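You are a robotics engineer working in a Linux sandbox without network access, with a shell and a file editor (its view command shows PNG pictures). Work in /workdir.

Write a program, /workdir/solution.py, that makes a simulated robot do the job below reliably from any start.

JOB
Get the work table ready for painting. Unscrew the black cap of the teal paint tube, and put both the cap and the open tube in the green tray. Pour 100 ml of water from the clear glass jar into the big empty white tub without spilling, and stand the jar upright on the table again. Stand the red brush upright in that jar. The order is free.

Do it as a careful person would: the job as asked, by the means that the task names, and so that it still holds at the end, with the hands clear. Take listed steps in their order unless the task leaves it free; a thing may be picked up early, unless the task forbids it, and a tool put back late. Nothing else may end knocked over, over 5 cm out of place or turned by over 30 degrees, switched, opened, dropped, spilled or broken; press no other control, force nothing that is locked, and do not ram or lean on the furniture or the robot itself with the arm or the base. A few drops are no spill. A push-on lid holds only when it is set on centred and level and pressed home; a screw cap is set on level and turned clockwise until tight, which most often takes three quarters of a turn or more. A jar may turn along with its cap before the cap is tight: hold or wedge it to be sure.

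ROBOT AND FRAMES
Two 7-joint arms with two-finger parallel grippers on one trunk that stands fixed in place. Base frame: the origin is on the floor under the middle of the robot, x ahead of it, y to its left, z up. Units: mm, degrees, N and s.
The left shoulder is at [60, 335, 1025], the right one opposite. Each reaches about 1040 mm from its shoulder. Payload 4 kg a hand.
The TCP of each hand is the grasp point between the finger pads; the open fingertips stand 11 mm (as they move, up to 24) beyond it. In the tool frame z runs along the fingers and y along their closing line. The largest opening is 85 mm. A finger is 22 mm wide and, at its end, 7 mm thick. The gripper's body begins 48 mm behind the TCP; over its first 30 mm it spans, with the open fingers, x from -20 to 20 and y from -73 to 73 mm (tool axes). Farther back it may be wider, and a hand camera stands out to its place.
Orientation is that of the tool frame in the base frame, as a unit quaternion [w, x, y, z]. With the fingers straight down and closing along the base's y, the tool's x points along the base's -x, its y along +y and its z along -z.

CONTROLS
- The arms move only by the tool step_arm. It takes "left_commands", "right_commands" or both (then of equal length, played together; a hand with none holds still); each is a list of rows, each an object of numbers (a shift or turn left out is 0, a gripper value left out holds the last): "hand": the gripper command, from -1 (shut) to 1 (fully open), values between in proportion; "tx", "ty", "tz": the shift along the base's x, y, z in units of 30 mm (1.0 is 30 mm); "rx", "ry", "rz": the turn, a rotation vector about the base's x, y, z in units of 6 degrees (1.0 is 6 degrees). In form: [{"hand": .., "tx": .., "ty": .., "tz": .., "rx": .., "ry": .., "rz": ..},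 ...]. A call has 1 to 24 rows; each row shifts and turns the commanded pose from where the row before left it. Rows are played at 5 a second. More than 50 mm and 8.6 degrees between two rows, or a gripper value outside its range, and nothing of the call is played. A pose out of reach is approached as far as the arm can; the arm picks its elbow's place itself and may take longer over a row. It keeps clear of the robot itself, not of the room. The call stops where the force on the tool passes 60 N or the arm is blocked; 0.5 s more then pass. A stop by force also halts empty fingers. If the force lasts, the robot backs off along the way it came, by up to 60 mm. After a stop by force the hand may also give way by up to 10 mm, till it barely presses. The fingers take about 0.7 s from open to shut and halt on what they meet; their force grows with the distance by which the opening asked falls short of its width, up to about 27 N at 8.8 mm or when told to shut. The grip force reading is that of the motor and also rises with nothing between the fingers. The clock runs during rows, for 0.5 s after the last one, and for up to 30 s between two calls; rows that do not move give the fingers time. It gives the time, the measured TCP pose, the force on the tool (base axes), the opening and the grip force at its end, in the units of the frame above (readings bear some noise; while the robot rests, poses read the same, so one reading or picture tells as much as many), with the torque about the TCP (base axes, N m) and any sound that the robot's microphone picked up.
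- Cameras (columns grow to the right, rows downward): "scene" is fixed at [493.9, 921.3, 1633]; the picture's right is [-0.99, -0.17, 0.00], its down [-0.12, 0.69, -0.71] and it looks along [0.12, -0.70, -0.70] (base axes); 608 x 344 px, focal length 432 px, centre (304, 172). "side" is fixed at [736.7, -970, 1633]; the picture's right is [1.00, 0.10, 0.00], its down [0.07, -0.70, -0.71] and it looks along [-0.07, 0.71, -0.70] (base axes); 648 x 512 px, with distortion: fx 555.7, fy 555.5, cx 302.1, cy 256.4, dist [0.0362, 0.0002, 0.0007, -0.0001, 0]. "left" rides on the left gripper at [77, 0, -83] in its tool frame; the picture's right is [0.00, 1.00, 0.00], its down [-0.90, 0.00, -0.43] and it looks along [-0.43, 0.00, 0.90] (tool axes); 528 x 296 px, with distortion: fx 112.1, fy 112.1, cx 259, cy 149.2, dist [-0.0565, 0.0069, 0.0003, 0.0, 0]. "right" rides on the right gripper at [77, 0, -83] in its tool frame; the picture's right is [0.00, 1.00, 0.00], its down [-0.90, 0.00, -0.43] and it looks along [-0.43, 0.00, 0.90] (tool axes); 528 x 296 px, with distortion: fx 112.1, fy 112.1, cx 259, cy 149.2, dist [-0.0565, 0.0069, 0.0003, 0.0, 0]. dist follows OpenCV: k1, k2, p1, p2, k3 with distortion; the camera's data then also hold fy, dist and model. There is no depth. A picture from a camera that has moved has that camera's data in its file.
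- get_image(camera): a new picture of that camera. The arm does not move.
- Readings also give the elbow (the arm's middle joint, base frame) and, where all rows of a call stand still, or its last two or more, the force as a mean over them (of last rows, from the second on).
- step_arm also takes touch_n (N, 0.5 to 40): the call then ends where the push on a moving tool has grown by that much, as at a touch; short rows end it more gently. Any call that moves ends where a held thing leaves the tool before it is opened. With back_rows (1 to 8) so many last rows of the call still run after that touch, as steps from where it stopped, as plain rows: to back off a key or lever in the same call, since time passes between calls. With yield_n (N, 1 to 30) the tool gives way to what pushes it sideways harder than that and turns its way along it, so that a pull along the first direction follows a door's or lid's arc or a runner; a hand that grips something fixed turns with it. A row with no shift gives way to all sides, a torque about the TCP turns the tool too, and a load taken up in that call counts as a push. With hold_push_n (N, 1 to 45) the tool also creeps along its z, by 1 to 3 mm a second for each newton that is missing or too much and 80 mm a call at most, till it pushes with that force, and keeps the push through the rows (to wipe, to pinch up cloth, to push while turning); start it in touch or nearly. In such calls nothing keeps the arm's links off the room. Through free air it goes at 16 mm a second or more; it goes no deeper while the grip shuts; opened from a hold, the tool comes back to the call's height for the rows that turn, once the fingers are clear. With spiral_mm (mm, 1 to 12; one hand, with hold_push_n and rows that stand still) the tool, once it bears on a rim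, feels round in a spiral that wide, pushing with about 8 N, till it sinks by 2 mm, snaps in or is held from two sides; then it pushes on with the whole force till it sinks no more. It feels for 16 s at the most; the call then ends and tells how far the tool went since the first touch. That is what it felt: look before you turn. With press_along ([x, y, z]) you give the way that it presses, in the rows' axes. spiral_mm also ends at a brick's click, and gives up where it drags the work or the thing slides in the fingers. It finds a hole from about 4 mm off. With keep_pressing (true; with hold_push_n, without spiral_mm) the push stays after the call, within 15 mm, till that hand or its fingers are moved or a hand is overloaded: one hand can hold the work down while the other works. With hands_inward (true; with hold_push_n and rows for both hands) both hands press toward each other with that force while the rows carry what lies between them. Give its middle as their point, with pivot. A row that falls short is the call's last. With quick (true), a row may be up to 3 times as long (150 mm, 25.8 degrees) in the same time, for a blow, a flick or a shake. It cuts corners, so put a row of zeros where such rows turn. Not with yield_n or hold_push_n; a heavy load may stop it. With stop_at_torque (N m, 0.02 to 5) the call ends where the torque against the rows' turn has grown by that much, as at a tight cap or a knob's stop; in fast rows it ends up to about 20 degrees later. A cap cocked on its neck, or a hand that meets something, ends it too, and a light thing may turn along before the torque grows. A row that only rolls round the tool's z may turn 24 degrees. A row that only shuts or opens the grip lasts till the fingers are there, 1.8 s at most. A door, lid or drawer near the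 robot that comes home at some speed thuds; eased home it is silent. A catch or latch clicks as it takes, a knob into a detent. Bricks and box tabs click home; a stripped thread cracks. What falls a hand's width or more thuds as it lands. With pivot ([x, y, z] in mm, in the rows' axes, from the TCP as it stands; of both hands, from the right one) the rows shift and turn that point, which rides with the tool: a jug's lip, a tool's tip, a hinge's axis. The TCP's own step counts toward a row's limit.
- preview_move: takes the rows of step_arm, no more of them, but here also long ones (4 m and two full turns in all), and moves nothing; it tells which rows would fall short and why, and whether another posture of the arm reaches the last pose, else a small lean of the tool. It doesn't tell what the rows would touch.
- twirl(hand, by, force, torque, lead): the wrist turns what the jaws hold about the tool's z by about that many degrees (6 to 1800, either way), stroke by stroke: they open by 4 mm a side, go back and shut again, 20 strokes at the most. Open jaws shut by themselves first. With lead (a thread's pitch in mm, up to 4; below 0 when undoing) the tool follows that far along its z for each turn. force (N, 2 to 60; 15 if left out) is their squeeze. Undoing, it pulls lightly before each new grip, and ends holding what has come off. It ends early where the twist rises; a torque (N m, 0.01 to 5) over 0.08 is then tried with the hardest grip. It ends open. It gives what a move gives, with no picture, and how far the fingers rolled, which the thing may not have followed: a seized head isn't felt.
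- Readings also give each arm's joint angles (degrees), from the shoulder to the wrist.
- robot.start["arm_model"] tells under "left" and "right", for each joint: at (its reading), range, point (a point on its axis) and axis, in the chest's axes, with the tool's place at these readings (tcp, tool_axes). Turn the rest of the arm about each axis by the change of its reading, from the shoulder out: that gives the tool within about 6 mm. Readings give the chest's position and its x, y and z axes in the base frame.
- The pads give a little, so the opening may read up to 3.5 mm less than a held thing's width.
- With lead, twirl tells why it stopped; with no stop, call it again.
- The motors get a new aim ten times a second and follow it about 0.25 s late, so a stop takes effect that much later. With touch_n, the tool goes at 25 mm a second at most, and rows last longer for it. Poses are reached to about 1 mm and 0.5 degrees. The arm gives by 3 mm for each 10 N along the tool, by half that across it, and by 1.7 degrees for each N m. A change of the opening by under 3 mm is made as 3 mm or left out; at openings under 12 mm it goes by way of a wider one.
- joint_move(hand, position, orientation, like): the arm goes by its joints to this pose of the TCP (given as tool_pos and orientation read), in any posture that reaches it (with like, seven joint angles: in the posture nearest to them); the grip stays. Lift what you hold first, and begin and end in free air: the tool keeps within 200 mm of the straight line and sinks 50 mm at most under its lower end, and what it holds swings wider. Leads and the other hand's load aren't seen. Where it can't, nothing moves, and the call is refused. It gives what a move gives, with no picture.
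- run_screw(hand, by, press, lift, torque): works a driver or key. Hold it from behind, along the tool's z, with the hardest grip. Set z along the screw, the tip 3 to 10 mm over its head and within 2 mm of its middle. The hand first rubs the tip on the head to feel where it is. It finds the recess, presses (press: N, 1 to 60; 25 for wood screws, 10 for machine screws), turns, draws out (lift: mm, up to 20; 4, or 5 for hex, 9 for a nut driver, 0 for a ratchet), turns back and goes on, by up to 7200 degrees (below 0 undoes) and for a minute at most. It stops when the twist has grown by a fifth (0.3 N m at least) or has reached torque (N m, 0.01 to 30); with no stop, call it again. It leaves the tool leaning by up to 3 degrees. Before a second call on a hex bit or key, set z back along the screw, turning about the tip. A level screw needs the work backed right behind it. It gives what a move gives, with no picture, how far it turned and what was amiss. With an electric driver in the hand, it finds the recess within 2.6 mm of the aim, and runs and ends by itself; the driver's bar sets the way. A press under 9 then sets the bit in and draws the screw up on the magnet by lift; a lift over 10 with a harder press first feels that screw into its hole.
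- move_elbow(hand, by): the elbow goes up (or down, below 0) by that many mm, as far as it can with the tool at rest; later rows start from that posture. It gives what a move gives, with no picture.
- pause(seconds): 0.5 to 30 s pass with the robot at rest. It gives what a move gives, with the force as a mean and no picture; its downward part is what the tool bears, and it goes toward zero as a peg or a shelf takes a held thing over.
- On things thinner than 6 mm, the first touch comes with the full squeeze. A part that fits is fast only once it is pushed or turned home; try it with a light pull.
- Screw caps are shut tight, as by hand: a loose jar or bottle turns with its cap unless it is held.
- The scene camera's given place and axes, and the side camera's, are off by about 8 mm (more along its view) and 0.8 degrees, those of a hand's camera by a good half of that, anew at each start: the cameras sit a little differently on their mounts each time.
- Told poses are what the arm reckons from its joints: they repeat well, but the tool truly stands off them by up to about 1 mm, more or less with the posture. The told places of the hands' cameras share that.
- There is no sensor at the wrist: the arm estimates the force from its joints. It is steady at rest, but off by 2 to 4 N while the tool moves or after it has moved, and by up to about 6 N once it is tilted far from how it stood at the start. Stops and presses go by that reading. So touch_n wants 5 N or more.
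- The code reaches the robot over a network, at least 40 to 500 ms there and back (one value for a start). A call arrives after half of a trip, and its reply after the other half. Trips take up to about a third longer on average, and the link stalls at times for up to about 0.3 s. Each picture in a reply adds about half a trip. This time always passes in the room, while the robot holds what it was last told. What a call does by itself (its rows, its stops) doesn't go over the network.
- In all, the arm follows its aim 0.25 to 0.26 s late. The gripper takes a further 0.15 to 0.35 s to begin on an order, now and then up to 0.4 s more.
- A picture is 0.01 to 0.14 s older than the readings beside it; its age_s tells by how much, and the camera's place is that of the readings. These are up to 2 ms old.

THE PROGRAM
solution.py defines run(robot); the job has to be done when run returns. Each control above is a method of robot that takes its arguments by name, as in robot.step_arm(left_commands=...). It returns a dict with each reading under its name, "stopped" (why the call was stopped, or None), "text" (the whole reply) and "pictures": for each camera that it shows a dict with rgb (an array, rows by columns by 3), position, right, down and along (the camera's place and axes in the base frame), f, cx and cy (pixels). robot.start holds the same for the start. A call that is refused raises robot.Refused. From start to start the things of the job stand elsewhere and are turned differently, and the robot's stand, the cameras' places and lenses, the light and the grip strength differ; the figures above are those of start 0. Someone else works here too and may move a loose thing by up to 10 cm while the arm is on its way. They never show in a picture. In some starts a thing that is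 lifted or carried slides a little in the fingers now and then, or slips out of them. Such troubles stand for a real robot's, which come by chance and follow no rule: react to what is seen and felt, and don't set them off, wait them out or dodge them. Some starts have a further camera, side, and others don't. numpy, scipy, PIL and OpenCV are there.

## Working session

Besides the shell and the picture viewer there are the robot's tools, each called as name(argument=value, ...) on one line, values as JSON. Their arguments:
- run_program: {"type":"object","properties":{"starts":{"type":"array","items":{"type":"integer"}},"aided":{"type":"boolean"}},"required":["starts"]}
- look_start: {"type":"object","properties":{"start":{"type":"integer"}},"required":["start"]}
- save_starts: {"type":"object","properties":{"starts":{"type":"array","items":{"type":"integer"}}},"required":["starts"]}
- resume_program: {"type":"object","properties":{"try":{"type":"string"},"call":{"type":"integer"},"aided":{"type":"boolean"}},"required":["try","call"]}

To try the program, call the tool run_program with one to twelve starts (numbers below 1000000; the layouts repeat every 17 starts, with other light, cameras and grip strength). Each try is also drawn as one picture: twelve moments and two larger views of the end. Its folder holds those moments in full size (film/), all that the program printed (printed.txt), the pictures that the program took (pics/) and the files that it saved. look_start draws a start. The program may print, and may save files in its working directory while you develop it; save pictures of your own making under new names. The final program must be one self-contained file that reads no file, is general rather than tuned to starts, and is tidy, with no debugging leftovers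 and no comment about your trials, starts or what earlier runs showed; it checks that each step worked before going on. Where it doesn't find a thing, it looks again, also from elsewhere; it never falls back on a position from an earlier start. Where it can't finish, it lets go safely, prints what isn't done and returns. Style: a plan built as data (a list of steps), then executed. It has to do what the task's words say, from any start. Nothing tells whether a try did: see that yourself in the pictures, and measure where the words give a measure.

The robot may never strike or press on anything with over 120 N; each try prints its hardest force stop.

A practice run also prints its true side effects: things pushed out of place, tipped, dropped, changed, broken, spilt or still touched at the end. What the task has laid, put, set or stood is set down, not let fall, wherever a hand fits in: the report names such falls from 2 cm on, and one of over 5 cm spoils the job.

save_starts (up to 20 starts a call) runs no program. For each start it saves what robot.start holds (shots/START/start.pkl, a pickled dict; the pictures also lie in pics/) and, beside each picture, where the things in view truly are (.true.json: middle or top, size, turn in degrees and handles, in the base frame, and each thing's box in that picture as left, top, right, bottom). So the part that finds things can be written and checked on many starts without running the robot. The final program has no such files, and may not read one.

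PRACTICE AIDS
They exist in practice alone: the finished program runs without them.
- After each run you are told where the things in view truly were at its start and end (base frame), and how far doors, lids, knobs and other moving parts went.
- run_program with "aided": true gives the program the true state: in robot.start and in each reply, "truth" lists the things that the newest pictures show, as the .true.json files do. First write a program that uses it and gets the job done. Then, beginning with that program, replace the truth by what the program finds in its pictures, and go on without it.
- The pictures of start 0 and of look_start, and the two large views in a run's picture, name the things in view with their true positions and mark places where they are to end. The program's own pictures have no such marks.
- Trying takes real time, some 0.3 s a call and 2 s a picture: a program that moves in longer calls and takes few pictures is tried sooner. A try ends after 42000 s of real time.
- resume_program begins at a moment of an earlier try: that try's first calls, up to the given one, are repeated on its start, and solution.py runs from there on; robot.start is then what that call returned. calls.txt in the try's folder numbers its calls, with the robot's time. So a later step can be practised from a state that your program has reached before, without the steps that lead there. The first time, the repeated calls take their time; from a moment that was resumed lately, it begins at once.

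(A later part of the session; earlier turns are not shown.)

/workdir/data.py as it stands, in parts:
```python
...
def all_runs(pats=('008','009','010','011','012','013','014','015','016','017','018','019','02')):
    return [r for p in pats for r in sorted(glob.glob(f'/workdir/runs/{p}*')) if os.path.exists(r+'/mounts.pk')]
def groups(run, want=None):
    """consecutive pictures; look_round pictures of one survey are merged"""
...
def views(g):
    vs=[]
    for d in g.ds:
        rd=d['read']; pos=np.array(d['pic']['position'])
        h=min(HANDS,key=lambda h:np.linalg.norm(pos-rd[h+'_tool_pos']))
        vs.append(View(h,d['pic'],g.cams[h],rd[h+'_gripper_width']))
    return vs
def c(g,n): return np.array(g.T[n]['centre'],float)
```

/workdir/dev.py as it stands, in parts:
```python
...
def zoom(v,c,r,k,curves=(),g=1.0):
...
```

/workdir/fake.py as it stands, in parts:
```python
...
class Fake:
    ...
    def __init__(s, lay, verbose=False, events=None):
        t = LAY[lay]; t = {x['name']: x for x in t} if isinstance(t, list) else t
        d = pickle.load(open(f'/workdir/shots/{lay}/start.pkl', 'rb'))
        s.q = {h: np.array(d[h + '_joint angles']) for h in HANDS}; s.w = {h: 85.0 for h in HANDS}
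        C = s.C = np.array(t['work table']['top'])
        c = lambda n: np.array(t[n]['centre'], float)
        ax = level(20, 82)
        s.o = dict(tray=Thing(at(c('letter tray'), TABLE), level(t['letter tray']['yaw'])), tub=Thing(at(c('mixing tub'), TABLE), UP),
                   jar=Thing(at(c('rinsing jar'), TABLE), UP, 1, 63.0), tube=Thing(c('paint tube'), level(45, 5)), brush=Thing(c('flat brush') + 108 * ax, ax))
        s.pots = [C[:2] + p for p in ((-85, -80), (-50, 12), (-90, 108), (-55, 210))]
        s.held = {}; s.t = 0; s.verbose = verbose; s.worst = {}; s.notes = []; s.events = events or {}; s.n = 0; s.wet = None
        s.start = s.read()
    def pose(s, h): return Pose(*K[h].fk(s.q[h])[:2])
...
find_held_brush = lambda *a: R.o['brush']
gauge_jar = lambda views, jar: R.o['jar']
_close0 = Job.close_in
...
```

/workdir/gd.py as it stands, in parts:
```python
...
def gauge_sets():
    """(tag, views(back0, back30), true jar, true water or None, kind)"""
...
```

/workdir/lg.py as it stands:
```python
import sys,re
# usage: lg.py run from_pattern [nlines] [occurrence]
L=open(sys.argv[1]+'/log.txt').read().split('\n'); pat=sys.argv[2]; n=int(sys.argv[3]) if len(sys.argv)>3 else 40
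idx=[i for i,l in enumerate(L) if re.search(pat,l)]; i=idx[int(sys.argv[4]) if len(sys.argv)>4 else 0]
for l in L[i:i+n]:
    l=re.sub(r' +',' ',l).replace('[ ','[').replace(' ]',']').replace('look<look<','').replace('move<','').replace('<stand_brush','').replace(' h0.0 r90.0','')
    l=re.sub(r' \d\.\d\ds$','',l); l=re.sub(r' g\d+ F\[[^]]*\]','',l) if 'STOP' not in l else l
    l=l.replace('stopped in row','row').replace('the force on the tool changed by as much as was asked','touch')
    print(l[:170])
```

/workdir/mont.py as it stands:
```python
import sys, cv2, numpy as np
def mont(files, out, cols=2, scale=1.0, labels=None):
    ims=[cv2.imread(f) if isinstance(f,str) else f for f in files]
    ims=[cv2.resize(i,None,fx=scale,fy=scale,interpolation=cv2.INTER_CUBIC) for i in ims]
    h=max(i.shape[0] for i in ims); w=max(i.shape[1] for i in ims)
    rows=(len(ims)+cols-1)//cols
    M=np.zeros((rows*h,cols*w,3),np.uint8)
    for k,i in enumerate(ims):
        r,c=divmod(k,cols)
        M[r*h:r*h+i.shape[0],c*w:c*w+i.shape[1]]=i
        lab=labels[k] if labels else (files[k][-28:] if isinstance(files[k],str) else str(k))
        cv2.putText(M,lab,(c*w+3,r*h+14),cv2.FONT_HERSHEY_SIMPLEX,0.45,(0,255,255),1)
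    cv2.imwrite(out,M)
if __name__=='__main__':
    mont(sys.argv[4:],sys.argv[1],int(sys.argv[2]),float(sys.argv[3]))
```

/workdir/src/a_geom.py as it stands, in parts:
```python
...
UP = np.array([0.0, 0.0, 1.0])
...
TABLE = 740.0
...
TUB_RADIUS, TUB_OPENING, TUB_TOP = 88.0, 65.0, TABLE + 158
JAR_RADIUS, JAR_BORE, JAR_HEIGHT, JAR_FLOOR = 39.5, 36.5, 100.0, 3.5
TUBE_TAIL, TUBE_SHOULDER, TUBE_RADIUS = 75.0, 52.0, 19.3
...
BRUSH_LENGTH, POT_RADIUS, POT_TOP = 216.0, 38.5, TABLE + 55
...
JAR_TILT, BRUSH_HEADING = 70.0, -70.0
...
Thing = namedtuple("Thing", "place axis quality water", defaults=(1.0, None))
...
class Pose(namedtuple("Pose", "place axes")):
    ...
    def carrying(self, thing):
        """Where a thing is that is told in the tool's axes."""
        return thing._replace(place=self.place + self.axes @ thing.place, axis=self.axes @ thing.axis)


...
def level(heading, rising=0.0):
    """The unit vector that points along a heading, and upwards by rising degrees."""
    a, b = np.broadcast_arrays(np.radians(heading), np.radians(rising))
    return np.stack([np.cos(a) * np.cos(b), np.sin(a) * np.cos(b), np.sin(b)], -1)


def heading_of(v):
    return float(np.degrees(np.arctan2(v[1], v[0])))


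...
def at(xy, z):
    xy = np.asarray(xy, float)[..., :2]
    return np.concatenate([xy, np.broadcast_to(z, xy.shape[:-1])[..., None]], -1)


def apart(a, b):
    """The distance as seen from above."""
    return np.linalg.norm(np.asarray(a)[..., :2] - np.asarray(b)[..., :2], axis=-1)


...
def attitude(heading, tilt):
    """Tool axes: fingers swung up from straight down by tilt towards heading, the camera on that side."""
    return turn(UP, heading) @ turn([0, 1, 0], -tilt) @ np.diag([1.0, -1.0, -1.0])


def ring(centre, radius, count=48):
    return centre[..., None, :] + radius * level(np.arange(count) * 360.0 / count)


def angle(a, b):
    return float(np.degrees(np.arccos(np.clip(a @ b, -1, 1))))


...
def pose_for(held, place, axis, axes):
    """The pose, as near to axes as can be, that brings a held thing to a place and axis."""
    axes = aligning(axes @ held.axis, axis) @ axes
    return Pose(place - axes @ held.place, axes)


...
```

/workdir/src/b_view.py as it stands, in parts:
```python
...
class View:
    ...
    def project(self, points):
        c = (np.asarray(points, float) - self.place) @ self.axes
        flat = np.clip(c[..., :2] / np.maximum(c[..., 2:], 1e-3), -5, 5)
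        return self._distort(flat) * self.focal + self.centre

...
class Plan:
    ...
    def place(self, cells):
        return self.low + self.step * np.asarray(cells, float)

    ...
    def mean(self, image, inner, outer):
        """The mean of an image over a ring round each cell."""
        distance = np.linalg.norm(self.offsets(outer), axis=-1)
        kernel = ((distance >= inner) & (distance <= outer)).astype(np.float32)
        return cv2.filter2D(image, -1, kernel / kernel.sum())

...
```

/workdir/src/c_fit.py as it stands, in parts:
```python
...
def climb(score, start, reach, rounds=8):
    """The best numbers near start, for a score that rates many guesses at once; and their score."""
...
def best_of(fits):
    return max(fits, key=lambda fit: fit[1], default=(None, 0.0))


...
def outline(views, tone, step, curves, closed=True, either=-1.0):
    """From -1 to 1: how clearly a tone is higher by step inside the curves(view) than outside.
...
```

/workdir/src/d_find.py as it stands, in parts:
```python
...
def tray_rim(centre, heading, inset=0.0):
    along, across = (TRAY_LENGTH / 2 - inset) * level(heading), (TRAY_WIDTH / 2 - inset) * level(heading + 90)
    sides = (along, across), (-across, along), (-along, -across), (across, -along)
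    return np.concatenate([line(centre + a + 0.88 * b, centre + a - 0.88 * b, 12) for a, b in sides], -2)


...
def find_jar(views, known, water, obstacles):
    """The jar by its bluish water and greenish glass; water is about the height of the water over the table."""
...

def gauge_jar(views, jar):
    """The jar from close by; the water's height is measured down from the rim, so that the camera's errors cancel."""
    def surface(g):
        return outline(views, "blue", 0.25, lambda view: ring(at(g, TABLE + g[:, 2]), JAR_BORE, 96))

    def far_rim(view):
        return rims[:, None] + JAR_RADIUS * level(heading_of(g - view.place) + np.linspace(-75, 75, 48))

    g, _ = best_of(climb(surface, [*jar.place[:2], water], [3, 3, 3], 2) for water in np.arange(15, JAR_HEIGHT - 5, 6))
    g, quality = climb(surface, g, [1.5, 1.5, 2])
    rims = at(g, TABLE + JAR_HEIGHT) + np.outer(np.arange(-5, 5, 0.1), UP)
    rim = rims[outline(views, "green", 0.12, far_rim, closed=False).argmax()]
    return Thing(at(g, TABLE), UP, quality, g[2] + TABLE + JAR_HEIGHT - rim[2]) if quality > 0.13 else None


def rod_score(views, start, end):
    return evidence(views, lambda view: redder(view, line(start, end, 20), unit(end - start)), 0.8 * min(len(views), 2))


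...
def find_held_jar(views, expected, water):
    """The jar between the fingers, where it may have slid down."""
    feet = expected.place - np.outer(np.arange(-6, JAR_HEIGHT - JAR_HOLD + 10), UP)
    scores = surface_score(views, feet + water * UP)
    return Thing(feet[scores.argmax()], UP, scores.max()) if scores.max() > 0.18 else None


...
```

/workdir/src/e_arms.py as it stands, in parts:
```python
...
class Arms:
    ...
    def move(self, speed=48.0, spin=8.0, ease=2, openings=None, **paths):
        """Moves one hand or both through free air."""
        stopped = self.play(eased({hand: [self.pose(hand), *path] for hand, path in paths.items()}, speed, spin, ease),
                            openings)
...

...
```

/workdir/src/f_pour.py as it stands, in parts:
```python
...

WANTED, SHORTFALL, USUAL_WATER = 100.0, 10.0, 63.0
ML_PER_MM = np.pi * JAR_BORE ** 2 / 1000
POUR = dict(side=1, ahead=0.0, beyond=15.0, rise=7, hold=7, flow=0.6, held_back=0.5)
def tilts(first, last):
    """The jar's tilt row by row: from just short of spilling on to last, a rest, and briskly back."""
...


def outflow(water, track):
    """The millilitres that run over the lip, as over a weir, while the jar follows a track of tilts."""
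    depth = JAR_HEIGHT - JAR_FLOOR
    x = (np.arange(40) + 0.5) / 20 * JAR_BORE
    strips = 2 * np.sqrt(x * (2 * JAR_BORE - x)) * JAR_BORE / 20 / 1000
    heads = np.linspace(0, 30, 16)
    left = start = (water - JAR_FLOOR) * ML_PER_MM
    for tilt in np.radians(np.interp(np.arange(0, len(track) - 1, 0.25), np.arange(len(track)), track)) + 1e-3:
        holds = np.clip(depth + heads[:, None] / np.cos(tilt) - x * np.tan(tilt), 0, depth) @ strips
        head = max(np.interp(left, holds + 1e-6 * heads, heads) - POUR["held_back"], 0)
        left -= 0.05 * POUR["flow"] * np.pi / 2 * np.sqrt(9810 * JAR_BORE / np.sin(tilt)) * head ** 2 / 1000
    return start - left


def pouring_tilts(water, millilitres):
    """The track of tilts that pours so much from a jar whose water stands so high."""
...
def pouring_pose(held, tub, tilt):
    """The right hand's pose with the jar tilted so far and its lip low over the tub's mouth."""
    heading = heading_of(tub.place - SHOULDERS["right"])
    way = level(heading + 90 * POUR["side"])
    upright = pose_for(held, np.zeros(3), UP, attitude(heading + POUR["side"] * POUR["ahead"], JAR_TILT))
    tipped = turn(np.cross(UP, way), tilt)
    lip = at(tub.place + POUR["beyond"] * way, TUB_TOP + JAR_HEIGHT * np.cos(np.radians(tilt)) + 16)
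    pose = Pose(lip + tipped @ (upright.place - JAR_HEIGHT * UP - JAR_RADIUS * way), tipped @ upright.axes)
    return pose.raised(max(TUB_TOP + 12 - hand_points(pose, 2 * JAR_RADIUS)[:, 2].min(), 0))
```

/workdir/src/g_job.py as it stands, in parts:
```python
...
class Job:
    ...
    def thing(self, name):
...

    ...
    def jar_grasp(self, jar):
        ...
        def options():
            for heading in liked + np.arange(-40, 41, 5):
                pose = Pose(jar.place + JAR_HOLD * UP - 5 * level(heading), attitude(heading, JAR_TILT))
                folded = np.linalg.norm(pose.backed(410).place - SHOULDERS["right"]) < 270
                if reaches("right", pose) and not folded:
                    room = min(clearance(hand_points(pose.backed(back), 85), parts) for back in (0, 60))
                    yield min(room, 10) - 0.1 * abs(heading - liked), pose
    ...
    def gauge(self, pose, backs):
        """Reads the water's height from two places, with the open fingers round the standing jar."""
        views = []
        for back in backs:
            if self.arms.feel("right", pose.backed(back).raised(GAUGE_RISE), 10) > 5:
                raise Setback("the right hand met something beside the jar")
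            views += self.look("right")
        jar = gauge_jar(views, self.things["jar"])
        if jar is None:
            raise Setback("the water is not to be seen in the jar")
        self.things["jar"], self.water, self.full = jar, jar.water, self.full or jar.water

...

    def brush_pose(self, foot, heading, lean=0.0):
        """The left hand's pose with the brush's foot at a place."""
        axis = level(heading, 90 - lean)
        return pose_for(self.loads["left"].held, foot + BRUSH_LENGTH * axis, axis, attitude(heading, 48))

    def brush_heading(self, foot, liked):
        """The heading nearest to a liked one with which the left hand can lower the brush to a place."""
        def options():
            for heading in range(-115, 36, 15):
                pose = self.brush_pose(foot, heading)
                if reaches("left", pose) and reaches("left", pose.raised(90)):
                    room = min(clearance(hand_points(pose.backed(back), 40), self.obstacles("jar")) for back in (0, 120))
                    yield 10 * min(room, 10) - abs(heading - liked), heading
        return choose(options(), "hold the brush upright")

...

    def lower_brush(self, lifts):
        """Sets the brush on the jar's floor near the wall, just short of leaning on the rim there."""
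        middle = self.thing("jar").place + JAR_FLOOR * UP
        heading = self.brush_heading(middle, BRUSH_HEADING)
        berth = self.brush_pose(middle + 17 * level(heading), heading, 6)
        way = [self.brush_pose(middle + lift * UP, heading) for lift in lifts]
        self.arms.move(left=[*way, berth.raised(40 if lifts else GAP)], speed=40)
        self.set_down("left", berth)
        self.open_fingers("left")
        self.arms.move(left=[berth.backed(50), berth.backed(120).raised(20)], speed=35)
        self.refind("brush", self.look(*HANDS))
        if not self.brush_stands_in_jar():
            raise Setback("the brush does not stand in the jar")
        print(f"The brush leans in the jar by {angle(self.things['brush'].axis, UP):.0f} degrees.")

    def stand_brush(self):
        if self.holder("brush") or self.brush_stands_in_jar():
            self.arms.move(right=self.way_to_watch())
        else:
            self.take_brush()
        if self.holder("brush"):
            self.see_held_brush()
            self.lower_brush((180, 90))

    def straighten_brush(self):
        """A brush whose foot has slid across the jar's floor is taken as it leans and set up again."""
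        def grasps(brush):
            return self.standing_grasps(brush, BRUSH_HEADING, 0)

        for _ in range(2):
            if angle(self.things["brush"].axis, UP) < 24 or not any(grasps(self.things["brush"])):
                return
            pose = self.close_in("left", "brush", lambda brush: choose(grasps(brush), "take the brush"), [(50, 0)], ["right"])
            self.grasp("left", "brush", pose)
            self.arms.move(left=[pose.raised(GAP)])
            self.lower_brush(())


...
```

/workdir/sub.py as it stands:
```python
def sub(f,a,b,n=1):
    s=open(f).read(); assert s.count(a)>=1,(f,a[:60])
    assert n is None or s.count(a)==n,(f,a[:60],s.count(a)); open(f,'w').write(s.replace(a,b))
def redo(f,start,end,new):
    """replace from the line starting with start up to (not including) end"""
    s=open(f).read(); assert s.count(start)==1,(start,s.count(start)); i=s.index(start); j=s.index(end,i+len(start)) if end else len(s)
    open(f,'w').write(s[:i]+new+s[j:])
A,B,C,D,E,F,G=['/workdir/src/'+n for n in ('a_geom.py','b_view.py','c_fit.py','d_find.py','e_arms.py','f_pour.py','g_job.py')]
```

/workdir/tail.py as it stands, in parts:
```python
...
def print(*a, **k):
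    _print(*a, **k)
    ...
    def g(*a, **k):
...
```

```bash
cd /workdir && python3 lg.py runs/014_start94 "grasp<take_brush" 64 | grep -v "^ *find_jar" | cut -c1-150; echo; python3 lg.py runs/014_start88 "rows.* lower_brush" 36 | cut -c1-150
```

```text
87 t172.1 rows9 feel<grasp<take_brush l[880 23 904] w40.1 q[19 59 9 56 -54 23 50] 
88 t173.5 rows1 grip<grasp<take_brush l[880 23 905] w8.2 q[19 59 8 57 -55 22 51] 
89 t175.3 rows5 take_brush l[899 29 1039] w8.2 q[21 56 20 39 -45 42 30] 
90 t177.8 rows8 see_held_brush l[580 22 1088] w8.2 q[63 13 35 112 -43 2 35] 
91 img right see_held_brush brush[578 23 1036]/1
 find_held_brush [581.4 22.5 1143.8] h12.4 r88.6 q0.88
92 t182.2 rows11 lower_brush l[510 -11 944] w8.2 q[-21 44 -60 114 -16 3 69] 
93 t184.0 rows6 feel<set_down<lower_brush l[511 -10 915] w8.2 q[-21 49 -59 116 -14 -1 70] 
94 t186.3 rows10 feel<set_down<lower_brush l[510 -11 904] w8.2 g24 F[-1 2 2] q[-20 50 -58 116 -13 -2 71] STOP row 8 (left hand): touch; the commanded 
95 t187.7 rows1 grip<open_fingers<lower_brush l[510 -10 904] w30.9 q[-20 50 -58 116 -13 -2 71] 
96 t189.3 rows5 lower_brush l[478 77 1000] w30.9 q[-44 38 -73 118 -14 17 69] 
97 img left lower_brush brush[515 -1 835]/34
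98 img right lower_brush 
 find_brush [556.8 -43.5 921.2] h-46.9 r54.2 q0.83
>>> The brush leans in the jar by 36 degrees.
99 t191.9 rows6 close_in<straighten_brush l[536 -2 923] w39.4 q[6 41 -32 82 1 51 31] 
100 img left close_in 
101 img right close_in 
 find_brush [557.8 -44.6 923.2] h-45.0 r55.1 q0.86
102 t195.1 rows10 feel<grasp<straighten_brush l[535 -22 877] w39.4 q[9 45 -30 83 1 46 30] 
103 t196.6 rows1 grip<grasp<straighten_brush l[535 -22 878] w8.5 q[9 45 -30 83 1 46 30] 
104 t197.6 rows2 straighten_brush l[535 -22 891] w8.5 q[9 44 -30 82 1 47 30] 
105 t199.2 rows5 lower_brush<straighten_brush l[510 -11 915] w8.2 q[-17 44 -55 113 0 5 52] 
106 t201.2 rows10 feel<set_down<lower_brush l[510 -12 905] w8.2 g24 F[-1 1 2] q[-16 46 -54 113 0 3 53] STOP row 7 (left hand): touch; the commanded po
107 t202.4 rows1 grip<open_fingers<lower_brush l[510 -11 905] w29.6 q[-16 46 -54 113 0 3 53] 
108 t204.2 rows5 lower_brush<straighten_brush l[480 72 1006] w29.6 q[-42 36 -74 115 -2 22 54] 
109 img left lower_brush brush[514 -1 835]/34
110 img right lower_brush 
 find_brush [553.1 -46.1 921.8] h-50.1 r54.5 q0.83
>>> The brush leans in the jar by 36 degrees.
111 t206.8 rows6 close_in<straighten_brush l[532 -4 923] w39.4 q[3 42 -39 83 8 50 26] 
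112 img left close_in 
113 img right close_in 
 find_brush [552.5 -46. 924.9] h-50.0 r55.9 q0.85
114 t210.1 rows10 feel<grasp<straighten_brush l[533 -22 880] w39.4 q[6 46 -37 84 10 44 25] 
115 t211.5 rows1 grip<grasp<straighten_brush l[533 -22 880] w8.5 q[6 46 -37 84 10 44 25] 
116 t212.6 rows2 straighten_brush l[532 -23 890] w8.5 q[6 45 -37 83 10 46 25] 
117 t214.3 rows5 lower_brush<straighten_brush l[510 -9 917] w8.5 q[-18 45 -56 113 10 5 42] 
118 t216.6 rows10 feel<set_down<lower_brush l[511 -10 904] w8.5 g24 F[-1 0 1] q[-17 46 -54 114 11 3 42] STOP row 8 (left hand): touch; the commanded p
119 t217.9 rows1 grip<open_fingers<lower_brush l[511 -9 904] w30.9 q[-17 46 -55 114 11 3 42] 
120 t219.5 rows5 lower_brush<straighten_brush l[480 73 1007] w30.9 q[-44 39 -78 115 8 21 45] 
121 img left lower_brush jar[497 22 790]/0 brush[516 2 835]/34
122 img right lower_brush 
 find_brush [561.3 -36.2 921.5] h-42.7 r54.3 q0.84
>>> The brush leans in the jar by 36 degrees.
>>> The job is done.
END t 219.5

Traceback (most recent call last):
  File "/workdir/lg.py", line 4, in <module>
    idx=[i for i,l in enumerate(L) if re.search(pat,l)]; i=idx[int(sys.argv[4]) if len(sys.argv)>4 else 0]
                                                           ~~~^^^^^^^^^^^^^^^^^^^^^^^^^^^^^^^^^^^^^^^^^^^^
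IndexError: list index out of range
```

```bash
cd /workdir && cat > e25.py <<'EOF'
from data import *
rows=[]
for s in sys.argv[1:]:
    gs=groups('/workdir/runs/014_start'+s,('lower_brush',)); g=gs[0]; vs=views(g); j=c(g,'jar')
    rows.append(np.vstack([zoom(v,v.project(j+40*UP),(40,55),4,[],0.6) for v in vs]))
    print(s,[(c(g,'brush')-c(g,'jar'),g.T['brush'].get('tilt'),g.T['brush'].get('yaw')) for g in gs], g.T['brush'].get('size'))
cv2.imwrite('v/g.png',np.hstack(rows))
EOF
python3 e25.py 94 88 91 89 >/tmp/o; cat /tmp/o; for s in 85 86 87 88 89 90 91 93 94 95 96 101; do echo -n "$s: "; grep -E "set_down<lower_brush" runs/014_start$s/log.txt | sed -n 2p | sed -E 's/ +/ /g' | cut -c38-110 | tr '\n' ' '; grep -E "img left lower_brush" runs/014_start$s/log.txt | cut -c24-90 | tr '\n' ' '; echo; done
```

```text
94 [(array([ 18., -21.,  45.]), 34, 47.0), (array([ 17., -21.,  45.]), 34, 40.0), (array([ 19., -20.,  45.]), 34, 50.0)] [14.0, 10.0, 216.0]
88 [(array([ 15., -22.,  45.]), 34, 34.0), (array([ 20., -19.,  45.]), 34, 49.0)] [14.0, 10.0, 216.0]
91 [(array([ 18., -28.,  61.]), 10, 44.0)] [14.0, 10.0, 216.0]
89 [(array([ 20., -27.,  61.]), 11, 51.0)] [14.0, 10.0, 216.0]
85: brush l[648 -6 901] w8.1 g29 F[ 4 -2 0] q[ 18 48 12 95 -95 55 132] STOP s 
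86: brush l[610 77 904] w8.4 g36 F[-4 1 2] q[-11 43 -22 101 -66 34 124] STOP  
87: brush l[643 -1 903] w8.5 g25 F[1 0 4] q[-11 52 -36 93 -58 23 115] STOP st 
88: brush l[430 -56 902] w8.5 g28 F[ 1 -1 2] q[ -9 44 -57 126 -14 -14 60] STO 
89: brush l[440 108 901] w8.4 g22 F[-2 0 1] q[-16 30 -19 133 -94 38 158] STOP 
90: brush l[600 53 903] w8.4 g44 F[-3 0 4] q[-24 52 -50 101 -26 16 88] STOP s 
91: brush l[608 135 902] w8.0 g38 F[0 1 1] q[-26 47 -35 101 -50 32 116] STOP  
93: brush l[498 35 902] w8.5 g31 F[0 0 1] q[-29 51 -62 120 -12 0 74] STOP sto 
94: brush l[510 -11 904] w8.2 g24 F[-1 2 2] q[-20 50 -58 116 -13 -2 71] STOP  
95: brush l[560 -16 903] w8.8 g39 F[1 0 4] q[-16 51 -53 106 -23 6 80] STOP st 
96: brush l[557 8 902] w9.2 g42 F[-1 0 1] q[-19 49 -52 107 -27 8 85] STOP sto 
101: brush l[601 215 902] w8.4 g42 F[-4 3 -1] q[-24 42 -15 100 -59 49 127] STO 
```

View /workdir/v/g.png

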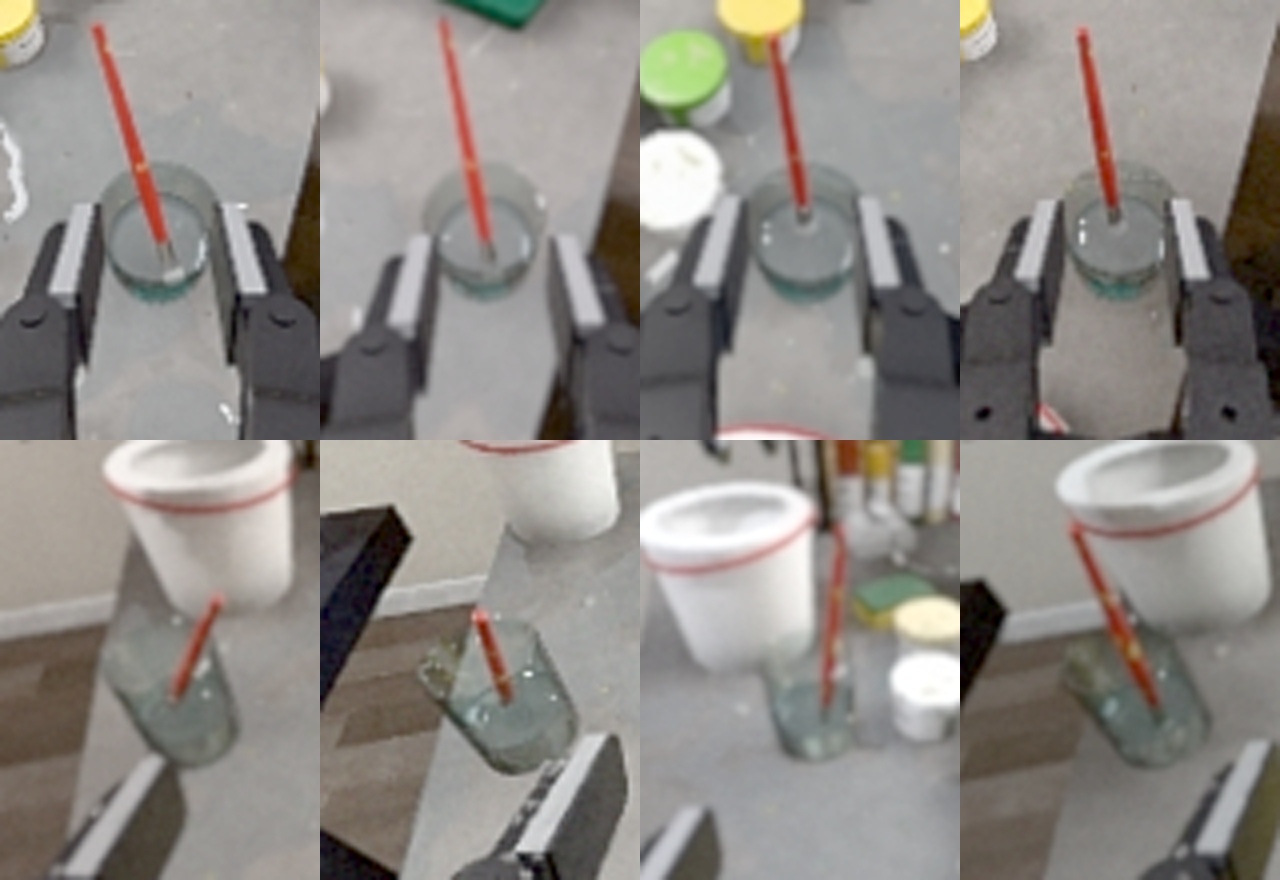

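```bash
cd /workdir && for s in 85 86 87 88 89 90 91 93 94 95 96 101; do grep -B1 "feel<grasp<take_brush" runs/014_start$s/log.txt | head -1 | cut -c32-60| tr '\n' '|'; done; echo; cat > ed8.py <<'EOF'
from sub import *
sub(A,'JAR_RADIUS, JAR_BORE, JAR_HEIGHT, JAR_FLOOR = 39.5, 36.5, 100.0, 3.5','JAR_RADIUS, JAR_BORE, JAR_HEIGHT, JAR_FLOOR = 39.5, 37.0, 100.0, 5.0')
redo(D,'def gauge_jar(views, jar):','def rod_score','''def gauge_jar(views, jar, water):
    """The jar from close by, placed by its rim; the water's height is read down from there, along the far wall."""
    heading = heading_of(jar.place - views[0].place)

    def edge(tone, step, middles, radius, headings, either=-1.0):
        points = middles[:, None] + radius * level(heading + headings)
        return outline(views, tone, step, lambda view: points, closed=False, either=either)

    def rim(g):
        return (edge("green", 0.08, g, JAR_RADIUS, np.linspace(-100, 100, 48))
                + 0.5 * edge("light", 0.5, g, JAR_BORE, np.linspace(140, 220, 24))) / 1.5

    top, clearness = best_of(climb(rim, jar.place + JAR_HEIGHT * UP + by * level(heading), [2, 2, 2]) for by in (-5, 0, 5))
    heights = np.arange(15, JAR_HEIGHT - 8, 0.1)
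    surfaces, far_wall = top + np.outer(heights - JAR_HEIGHT, UP), np.linspace(-70, 70, 48)
    scores = (edge("blue", 0.12, surfaces, JAR_BORE, far_wall) + edge("dark", 0.25, surfaces, JAR_BORE, far_wall, 0.5)) / 2
    best = (scores - 0.003 * np.abs(heights - water)).argmax()
    quality = min(clearness, scores[best])
    return Thing(at(top, TABLE), UP, quality, heights[best]) if quality > 0.2 else None


''')
sub(G,'gauge_jar(views, self.things["jar"])','gauge_jar(views, self.things["jar"], self.water)')
sub('fake.py','gauge_jar = lambda views, jar:','gauge_jar = lambda views, jar, w:')
redo(G,'    def brush_pose(self','    def brush_heading','''    def brush_pose(self, foot, heading, axis=UP):
        """The left hand's pose with the brush's foot at a place."""
        return pose_for(self.loads["left"].held, foot + BRUSH_LENGTH * axis, axis, attitude(heading, 48))

''')
redo(G,'    def lower_brush(self, lifts):','        self.arms.move(left=[*way','''    def lower_brush(self, lifts, liked):
        """Sets the brush on the jar's floor near the wall, to lean on the rim over the same flat side as before."""
        middle, before = self.thing("jar").place + JAR_FLOOR * UP, self.things["brush"].axis
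        heading = self.brush_heading(middle, liked)
        flat_side = (before[2] * before - UP) @ self.loads["left"].taken.axes
        towards = heading_of(self.brush_pose(middle, heading).axes @ flat_side)
        berth = self.brush_pose(middle + 20 * level(towards), heading, level(towards, 85))
        way = [self.brush_pose(middle + lift * UP, heading) for lift in lifts]
''')
sub(G,'self.lower_brush((180, 90))','self.lower_brush((180, 90), BRUSH_HEADING)')
sub(G,'self.lower_brush(())','self.lower_brush((), heading_of(pose.axes[:, 2]))')
EOF
python3 ed8.py; cat > e26.py <<'EOF'
from gd import *
S=gauge_sets(); rng=np.random.default_rng(1); R=[]
for rep in range(2):
  for tag,vs,j,w,kind in S:
    t0=time.time(); r=gauge_jar(vs,Thing(j+np.r_[rng.normal(0,2.5,2),0],UP),w+rng.normal(0,4))
    R.append([kind=='full',w,r.water,r.quality,*(r.place-j)[:2],time.time()-t0] if r else [np.nan]*7)
R=np.array(R); print('none',np.isnan(R[:,0]).sum())
for m in (R[:,0]==1,R[:,0]==0):
    e=R[m,2]-R[m,1]; print('true %.2f read %.2f sd %.2f [%.1f %.1f] qmin %.2f'%(R[m,1].mean(),R[m,2].mean(),e.std(),e.min(),e.max(),R[m,3].min()),R[m,4:].mean(0),R[m,4:].std(0))
print([(s[0],round(63-(r[2]-r[1])*0-r[2],1)) for s,r in zip(S,R) if s[4]=='low'])
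EOF
python3 e26.py
```

```text
9.8] h13.4 r81.8 q0.62  0.10s|9.8] h25.0 r81.8 q0.60  0.10s|0. ] h24.1 r82.1 q0.70  0.11s|9.4] h16.7 r81.1 q0.73  0.10s|9.9] h21.8 r82.0 q0.65  0.10s|9.4] h21.5 r81.2 q0.63  0.09s|9.9] h21.4 r82.0 q0.54  0.07s|9.6] h18.4 r81.5 q0.62  0.09s|9.7] h19.3 r81.5 q0.63  0.07s|9.7] h19.6 r81.6 q0.73  0.10s|9.4] h20.3 r81.1 q0.70  0.10s|9.5] h22.5 r81.2 q0.62  0.11s|
none 0
true 63.00 read 62.00 sd 0.36 [-1.6 -0.3] qmin 0.28 [ 0.35 -0.13  0.1 ] [0.79 1.07 0.  ]
true 37.16 read 36.89 sd 0.61 [-1.3 1.0] qmin 0.21 [0.46 0.03 0.1 ] [0.97 1.27 0.  ]
[('14/85.2', np.float64(28.4)), ('14/85.4', np.float64(28.2)), ('14/88.2', np.float64(25.5)), ('14/88.4', np.float64(25.5)), ('14/91.2', np.float64(25.9)), ('14/91.4', np.float64(25.7)), ('14/94.2', np.float64(24.9)), ('14/94.4', np.float64(24.5))]
```

```bash
cd /workdir && python3 - <<'EOF'
from sub import *
sub(A,'39.5, 37.0, 100.0, 5.0','39.5, 37.0, 100.0, 4.0')
sub(F,'100.0, 10.0, 63.0','100.0, 10.0, 62.0')
sub(D,'if quality > 0.2 else None\n\n\ndef rod_score','if quality > 0.0 else None\n\n\ndef rod_score')
sub('fake.py','UP, 1, 63.0)','UP, 1, 62.0)')
EOF
cat > e27.py <<'EOF'
from gd import *
S=gauge_sets(); rng=np.random.default_rng(1)
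print('true',sorted(round(gauge_jar(vs,Thing(j+np.r_[rng.normal(0,3.5,2),0],UP),w).quality,2) for tag,vs,j,w,kind in S)[:8])
print('off',sorted(round(float(getattr(gauge_jar(vs,Thing(j+25*level(rng.uniform(0,360)),UP),w),'quality',0)),2) for tag,vs,j,w,kind in S)[-8:])
print([(t,round((62-gauge_jar(vs,Thing(j,UP),w).water)*ML_PER_MM)) for t,vs,j,w,k in S if k!='full'])
for flow in (0.4,0.5,0.6,0.7,0.8,1.0):
    for hb in (-1,0,0.5,1,2):
        POUR.update(flow=flow,held_back=hb)
        print(flow,hb,[round(outflow(62,tilts(a,b))) for a,b in ((37,66.6),(35,65),(35.4,65.3))],round(outflow(62,np.r_[np.linspace(30,55,60),np.full(20,55),40,30])),end=' | ')
    print()
EOF
python3 e27.py; cat runs/006*/printed.txt | cut -c1-140 | tail -30
```

```text
true [0.16, 0.21, 0.23, 0.28, 0.28, 0.3, np.float64(0.35), 0.35]
off [0.14, 0.15, 0.15, 0.15, 0.16, 0.17, 0.19, 0.2]
[('14/101.2', 106), ('14/101.4', 105), ('14/85.2', 118), ('14/85.4', 117), ('14/86.2', 113), ('14/86.4', 113), ('14/87.2', 105), ('14/87.4', 105), ('14/88.2', 105), ('14/88.4', 105), ('14/89.2', 100), ('14/89.4', 99), ('14/90.2', 112), ('14/90.4', 112), ('14/91.2', 107), ('14/91.4', 107), ('14/93.2', 114), ('14/93.4', 113), ('14/94.2', 101), ('14/94.4', 101), ('14/95.2', 113), ('14/95.4', 112), ('14/96.2', 105), ('14/96.4', 105)]
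0.4 -1 [108, 97, 99] 53 | 0.4 0 [101, 90, 92] 46 | 0.4 0.5 [97, 87, 89] 43 | 0.4 1 [94, 83, 85] 39 | 0.4 2 [87, 77, 79] 33 | 
0.5 -1 [115, 104, 106] 56 | 0.5 0 [108, 96, 99] 49 | 0.5 0.5 [104, 93, 95] 45 | 0.5 1 [101, 90, 92] 42 | 0.5 2 [94, 83, 85] 35 | 
0.6 -1 [120, 109, 111] 58 | 0.6 0 [113, 102, 104] 51 | 0.6 0.5 [109, 98, 100] 47 | 0.6 1 [106, 95, 97] 44 | 0.6 2 [99, 88, 90] 37 | 
0.7 -1 [125, 113, 115] 60 | 0.7 0 [117, 105, 108] 52 | 0.7 0.5 [113, 102, 104] 48 | 0.7 1 [110, 98, 101] 45 | 0.7 2 [103, 92, 94] 38 | 
0.8 -1 [128, 117, 119] 61 | 0.8 0 [120, 109, 111] 53 | 0.8 0.5 [116, 105, 107] 50 | 0.8 1 [113, 102, 104] 46 | 0.8 2 [106, 95, 97] 39 | 
1.0 -1 [133, 122, 124] 63 | 1.0 0 [124, 113, 115] 55 | 1.0 0.5 [121, 110, 112] 51 | 1.0 1 [118, 106, 108] 48 | 1.0 2 [111, 99, 101] 41 | 
0 right [630.0, 418.2, 984.4] F [-3.1, 0.0, -3.8] w 77.2 g 27.1 q [  53   62    9   58 -140   20  138] 
    d [('rinsing jar', {'centre': [633.0, 422.0, 982.0], 'yaw': 138.0, 'tilt': 1})]
30 right [646.4, 409.6, 968.9] F [-2.7, 0.6, -4.0] w 77.2 g 26.9 q [  69   69   44   60 -155   26  149] 
    e [('rinsing jar', {'centre': [650.0, 413.0, 967.0], 'yaw': 137.0, 'tilt': 31})]
    e_r []
40 right [648.6, 408.2, 965.6] F [-1.9, 0.1, -5.1] w 77.2 g 27.4 q [  74   75   59   61 -160   28  148] 
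    f40 [('rinsing jar', {'centre': [652.0, 411.0, 964.0], 'yaw': 134.0, 'tilt': 40})]
    f40_r []
[-2.03, 0.13, -5.16] chest axes: [[1.0, 0.0, -0.0001], [0.0, 1.0, -0.0001], [0.0001, 0.0001, 1.0]]
45 right [649.1, 406.4, 970.8] F [-3.9, 0.4, -5.4] w 77.2 g 26.6 q [  76   77   65   62 -162   28  148] 
    f45 [('rinsing jar', {'centre': [653.0, 410.0, 970.0], 'yaw': 133.0, 'tilt': 45})]
    f45_r []
[-3.97, 0.45, -5.31] chest axes: [[1.0, 0.0, -0.0001], [0.0, 1.0, -0.0001], [0.0001, 0.0001, 1.0]]
50 right [650.4, 407.5, 976.8] F [-3.3, 1.0, -4.5] w 77.2 g 26.6 q [  77   80   71   61 -162   28  146] 
    f50 [('rinsing jar', {'centre': [654.0, 411.0, 976.0], 'yaw': 132.0, 'tilt': 50})]
    f50_r []
[-3.25, 0.87, -4.61] chest axes: [[1.0, 0.0, -0.0001], [0.0, 1.0, -0.0001], [0.0001, 0.0001, 1.0]]
55 right [650.2, 407.9, 980.9] F [-3.0, 1.0, -4.3] w 77.2 g 26.4 q [  79   82   77   61 -163   28  146] 
    f55 [('rinsing jar', {'centre': [654.0, 411.0, 980.0], 'yaw': 130.0, 'tilt': 55})]
    f55_r []
[-2.64, 1.01, -4.14] chest axes: [[1.0, 0.0, -0.0001], [0.0, 1.0, -0.0001], [0.0001, 0.0001, 1.0]]
    g [('rinsing jar', {'centre': [654.0, 411.0, 980.0], 'yaw': 130.0, 'tilt': 55})]
    g_r []
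    g_s []
    h [('rinsing jar', {'centre': [631.0, 423.0, 982.0], 'yaw': 138.0, 'tilt': 0})]
    h_r []
    h_s []
    i [('rinsing jar', {'centre': [563.0, 135.0, 1030.0], 'yaw': 138.0, 'tilt': 0})]
    i_r []
    j [('rinsing jar', {'centre': [564.0, 133.0, 1088.0], 'yaw': 138.0, 'tilt': 0})]
```

```bash
cd /workdir && ls runs/014_start86/ | grep -v "^p[0-9]" ; ls runs/014_start86/film; cat > e28.py <<'EOF'
import cv2,glob,numpy as np,sys
ims=[]
for s in sys.argv[2:]:
    f=sorted(glob.glob(f'/workdir/runs/{sys.argv[1]}_start{s}/film/*.*g'))
    im=cv2.imread(f[-1]); print(f[-1],im.shape); ims.append(im)
h,w=ims[0].shape[:2]
ims=[cv2.resize(im[0:int(h*.55),int(w*.35):int(w*.7)],None,fx=1.6,fy=1.6,interpolation=cv2.INTER_CUBIC) for im in ims]
cv2.imwrite('v/g.png',np.vstack([np.hstack(ims[:4]),np.hstack(ims[4:])]))
EOF
python3 e28.py 014 86 89 95 101 87 90 93 96 | tail -1
```

```text
calls.txt
film
film.png
log.txt
mounts.pk
pics
printed.txt
solution.py
00_0s.png
01_13s.png
02_40s.png
03_53s.png
04_90s.png
05_105s.png
06_132s.png
07_149s.png
08_168s.png
09_187s.png
10_221s.png
11_240s.png
/workdir/runs/014_start96/film/11_183s.png (400, 640, 3)
```

View /workdir/v/g.png

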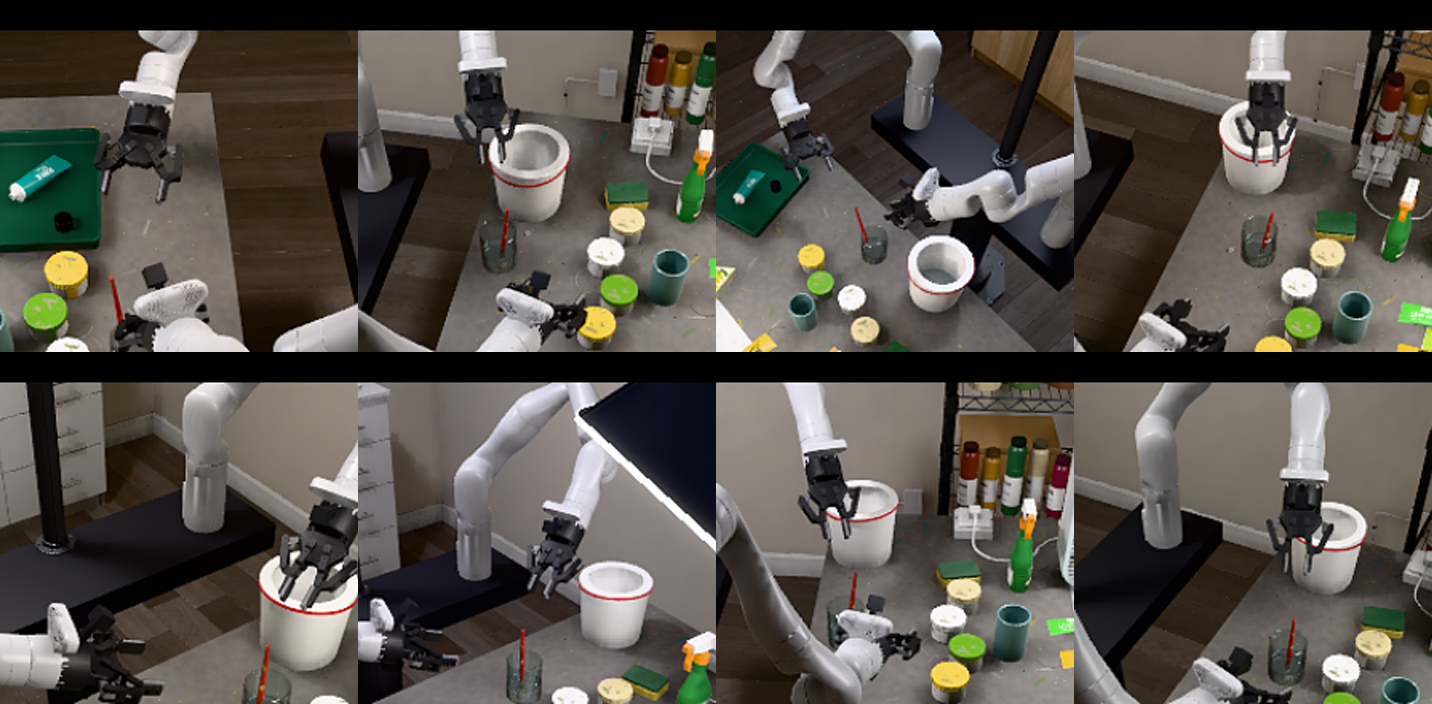

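```bash
cd /workdir && cat > ed9.py <<'EOF'
from sub import *
redo(F,'WANTED, SHORTFALL','def outflow','''WANTED, SHORTFALL, USUAL_WATER = 100.0, 10.0, 62.0
ML_PER_MM = np.pi * JAR_BORE ** 2 / 1000

# The lip's discharge coefficient, gravity in mm/s², and the seconds that a row lasts.
DISCHARGE, GRAVITY, ROW_TIME = 0.72, 9810.0, 0.2


def tilts(first, last):
    """The jar's tilt row by row: from just short of spilling on to last, a rest, and briskly back."""
    steps = np.r_[first, np.linspace(first, last, 8), np.full(7, last), last - 8.0 * np.arange(1, 7), last - 48.0]
    return np.convolve(np.maximum(steps, 0), [0.5, 0.5], "valid")


''')
sub(F,'''        head = max(np.interp(left, holds + 1e-6 * heads, heads) - POUR["held_back"], 0)
        left -= 0.05 * POUR["flow"] * np.pi / 2 * np.sqrt(9810 * JAR_BORE / np.sin(tilt)) * head ** 2 / 1000
''','''        head = np.interp(left, holds + 1e-6 * heads, heads)
        left -= ROW_TIME / 4 * DISCHARGE * np.pi / 2 * np.sqrt(GRAVITY * JAR_BORE / np.sin(tilt)) * head ** 2 / 1000
''')
sub(F,'level(heading + 90 * POUR["side"])','level(heading + 90)')
sub(F,'attitude(heading + POUR["side"] * POUR["ahead"], JAR_TILT)','attitude(heading, JAR_TILT)')
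sub(F,'POUR["beyond"] * way','8 * way')
sub(F,'mm/s²','mm/s^2')
sub(D,'level(heading), [2, 2, 2]) for by in (-5, 0, 5))','level(heading), [3, 3, 2]) for by in (-5, 0, 5))')
sub(D,'if quality > 0.0 else None\n\n\ndef rod_score','if quality > 0.15 else None\n\n\ndef rod_score')
EOF
python3 ed9.py; head -5 e27.py > /tmp/e.py; PYTHONPATH=. python3 /tmp/e.py; python3 e26.py | head -3; python3 -c "
from dev import *
for w,ml in ((62,100),(55,100),(75,100),(88,100),(42,12),(45,25)): print(w,ml,pouring_tilts(w,ml)[[0,10]])"; head -3 e1[0-7].py e[2-9].py | grep -vE "^from data|^$" | cut -c1-150 | head -50
```

```text
none 0
true 63.00 read 62.00 sd 0.36 [-1.6 -0.2] qmin 0.28 [ 0.4  -0.13  0.11] [0.77 1.1  0.02]
true 37.16 read 36.89 sd 0.61 [-1.3 0.9] qmin 0.21 [0.42 0.07 0.12] [0.99 1.25 0.02]
62 100 [35.76 64.11]
55 100 [40.57 68.34]
75 100 [24.05 56.59]
88 100 [ 7.97 47.61]
42 12 [47.46 62.04]
45 25 [46.07 62.69]
==> e10.py <==
from multiprocessing import Pool
want=sys.argv[1]; pats=sys.argv[2].split(',') if len(sys.argv)>2 else ('009','010','011')
==> e11.py <==
ims=[];lab=[]
for r in sys.argv[1:]:
==> e12.py <==
from multiprocessing import Pool
pats=sys.argv[1].split(',')
==> e13.py <==
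from multiprocessing import Pool
def one(r):
==> e14.py <==
from multiprocessing import Pool
def one(r):
==> e15.py <==
from multiprocessing import Pool
from scipy.optimize import minimize
==> e16.py <==
from multiprocessing import Pool
def one(r):
==> e17.py <==
ims=[]
for s in (75,76,82):
==> e2.py <==
from multiprocessing import Pool
names=sys.argv[1].split(',')
==> e3.py <==
S={}
ims=[]
==> e4.py <==
plan=Plan((480,-220),(720,200),8)
for r in all_runs(('008','009','011')):
==> e5.py <==
ims=[];lab=[]
for r in all_runs(('009_start40','010','011')):
==> e6.py <==
ims=[];lab=[]
for r in all_runs(sys.argv[1:]):
==> e7.py <==
from multiprocessing import Pool
def front(view,centre,radius,half=50):
==> e8.py <==
ims=[]
for r in all_runs(sys.argv[1:]):
==> e9.py <==
from plot import plot
ims=[]Traceback (most recent call last):
  File "/tmp/e.py", line 1, in <module>
    from gd import *
  File "/workdir/gd.py", line 1, in <module>
    from data import *
  File "/workdir/data.py", line 1, in <module>
    from dev import *
  File "/workdir/dev.py", line 2, in <module>
    exec(''.join(open(f).read() for f in sorted(glob.glob('/workdir/src/*.py'))))
    ~~~~^^^^^^^^^^^^^^^^^^^^^^^^^^^^^^^^^^^^^^^^^^^^^^^^^^^^^^^^^^^^^^^^^^^^^^^^^
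  File "<string>", line 5, in <module>
ModuleNotFoundError: No module named 'cv2'
```

```bash
cd /workdir && head -5 e27.py > e27b.py; python3 e27b.py; cat > e29.py <<'EOF'
from data import *
from multiprocessing import Pool
def one(r):
    out=[]; gs=groups(r); last=None
    for g in gs:
        if 'jar' not in g.T: continue
        vs=views(g); j=c(g,'jar'); w=g.things['jar'].water if 'jar' in g.things and g.things['jar'].water else 62.0
        if g.first: t=find_jar(vs,None,62.0,np.zeros((0,4))); kind='survey'
        elif g.who=='close_in' and abs(angle(g.pose['right'].axes[:,2],-UP)-70)<3 and apart(g.pose['right'].place,j)<110: t=find_jar(vs,g.things['jar'],62.0,np.zeros((0,4))); kind='close'
        elif g.who=='see_held_brush': t=find_jar(vs,g.things['jar'],38.0,np.zeros((0,4))); kind='low'
        elif g.who=='see_held_jar':
            t=find_held_jar(vs,g.pose['right'].carrying(g.loads['right'][1]),62.0); kind='held'
            out.append((kind,g.tag,None if t is None else np.r_[t.place-j+[0,0,50],t.quality,0])); continue
        else: continue
        out.append((kind,g.tag,None if t is None else np.r_[t.place-at(j,740),t.quality,t.water]))
    return out
R=sum(Pool(2).map(one,all_runs(sys.argv[1].split(','))),[])
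for k in ('survey','close','held','low'):
    A=np.array([r[2] for r in R if r[0]==k and r[2] is not None]); print(k,len(A),'none',[r[1] for r in R if r[0]==k and r[2] is None],'mean',A.mean(0),'sd',A.std(0),'max',np.abs(A[:,:3]).max(0),'q',np.sort(A[:,3])[:4])
EOF
python3 e29.py 013,014
```

```text
true [0.16, 0.21, 0.23, 0.28, 0.28, 0.3, np.float64(0.35), np.float64(0.36)]
off [0.15, 0.15, 0.16, 0.17, 0.19, 0.19, 0.2, 0.22]
[('14/101.2', 105), ('14/101.4', 106), ('14/85.2', 118), ('14/85.4', 117), ('14/86.2', 113), ('14/86.4', 113), ('14/87.2', 105), ('14/87.4', 104), ('14/88.2', 105), ('14/88.4', 105), ('14/89.2', 99), ('14/89.4', 100), ('14/90.2', 112), ('14/90.4', 113), ('14/91.2', 107), ('14/91.4', 107), ('14/93.2', 114), ('14/93.4', 113), ('14/94.2', 101), ('14/94.4', 101), ('14/95.2', 113), ('14/95.4', 111), ('14/96.2', 105), ('14/96.4', 105)]
survey 24 none [] mean [-0.84 -0.16  0.    0.53 62.  ] sd [1.01 0.97 0.   0.02 0.  ] max [2.73 2.38 0.  ] q [0.48 0.49 0.49 0.5 ]
close 70 none [] mean [ 0.72  1.04  0.    0.51 61.8 ] sd [1.   1.34 0.   0.05 0.44] max [3.52 4.25 0.  ] q [0.39 0.39 0.41 0.41]
held 24 none [] mean [-0.07 -0.28  2.16  0.48  0.  ] sd [1.   1.46 2.58 0.16 0.  ] max [2.05 3.1  8.9 ] q [0.21 0.24 0.25 0.3 ]
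low 12 none [] mean [-1.69  4.59  0.    0.53 38.07] sd [3.57 6.52 0.   0.07 0.29] max [11.96 23.29  0.  ] q [0.37 0.43 0.44 0.51]
```

```bash
cd /workdir && cat > e30.py <<'EOF'
from data import *
ims=[]
for r in all_runs(sys.argv[1].split(',')):
    for g in groups(r,('see_held_brush',)):
        vs=views(g); j=at(c(g,'jar'),740); t=find_jar(vs,g.things['jar'],38.5,np.zeros((0,4))); v=vs[0]
        print(g.tag,(t.place-j)[:2],'q%.2f w%.1f'%(t.quality,t.water))
        ims.append(zoom(v,v.project(j+50*UP),(30,36),4,[v.project(ring(t.place+t.water*UP,JAR_BORE,20)),v.project(ring(t.place+100*UP,JAR_RADIUS,20))],0.6))
cv2.imwrite('v/g.png',np.vstack([np.hstack(ims[:6]),np.hstack(ims[6:12])]))
EOF
python3 e30.py 014; grep -h -A2 "img right see_held_brush" runs/014*/log.txt | grep find_ | cut -c1-70 | head -3
```

```text
014/101:91 [0.43 6.38] q0.55 w38.5
014/85:91 [0.54 6.74] q0.51 w38.5
014/86:91 [0.18 1.64] q0.55 w38.5
014/87:91 [-2.84  0.35] q0.62 w38.5
014/88:91 [-11.97  23.18] q0.38 w39.3
014/89:91 [-5.12  9.19] q0.54 w38.5
014/90:91 [0.64 0.78] q0.56 w38.5
014/91:92 [0.5 2.3] q0.56 w38.5
014/93:91 [-1.39  0.04] q0.44 w38.5
014/94:91 [-1.64 -0.62] q0.43 w38.5
014/95:91 [1.79 0.95] q0.59 w38.5
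014/96:91 [-0.91  3.32] q0.60 w38.5
```

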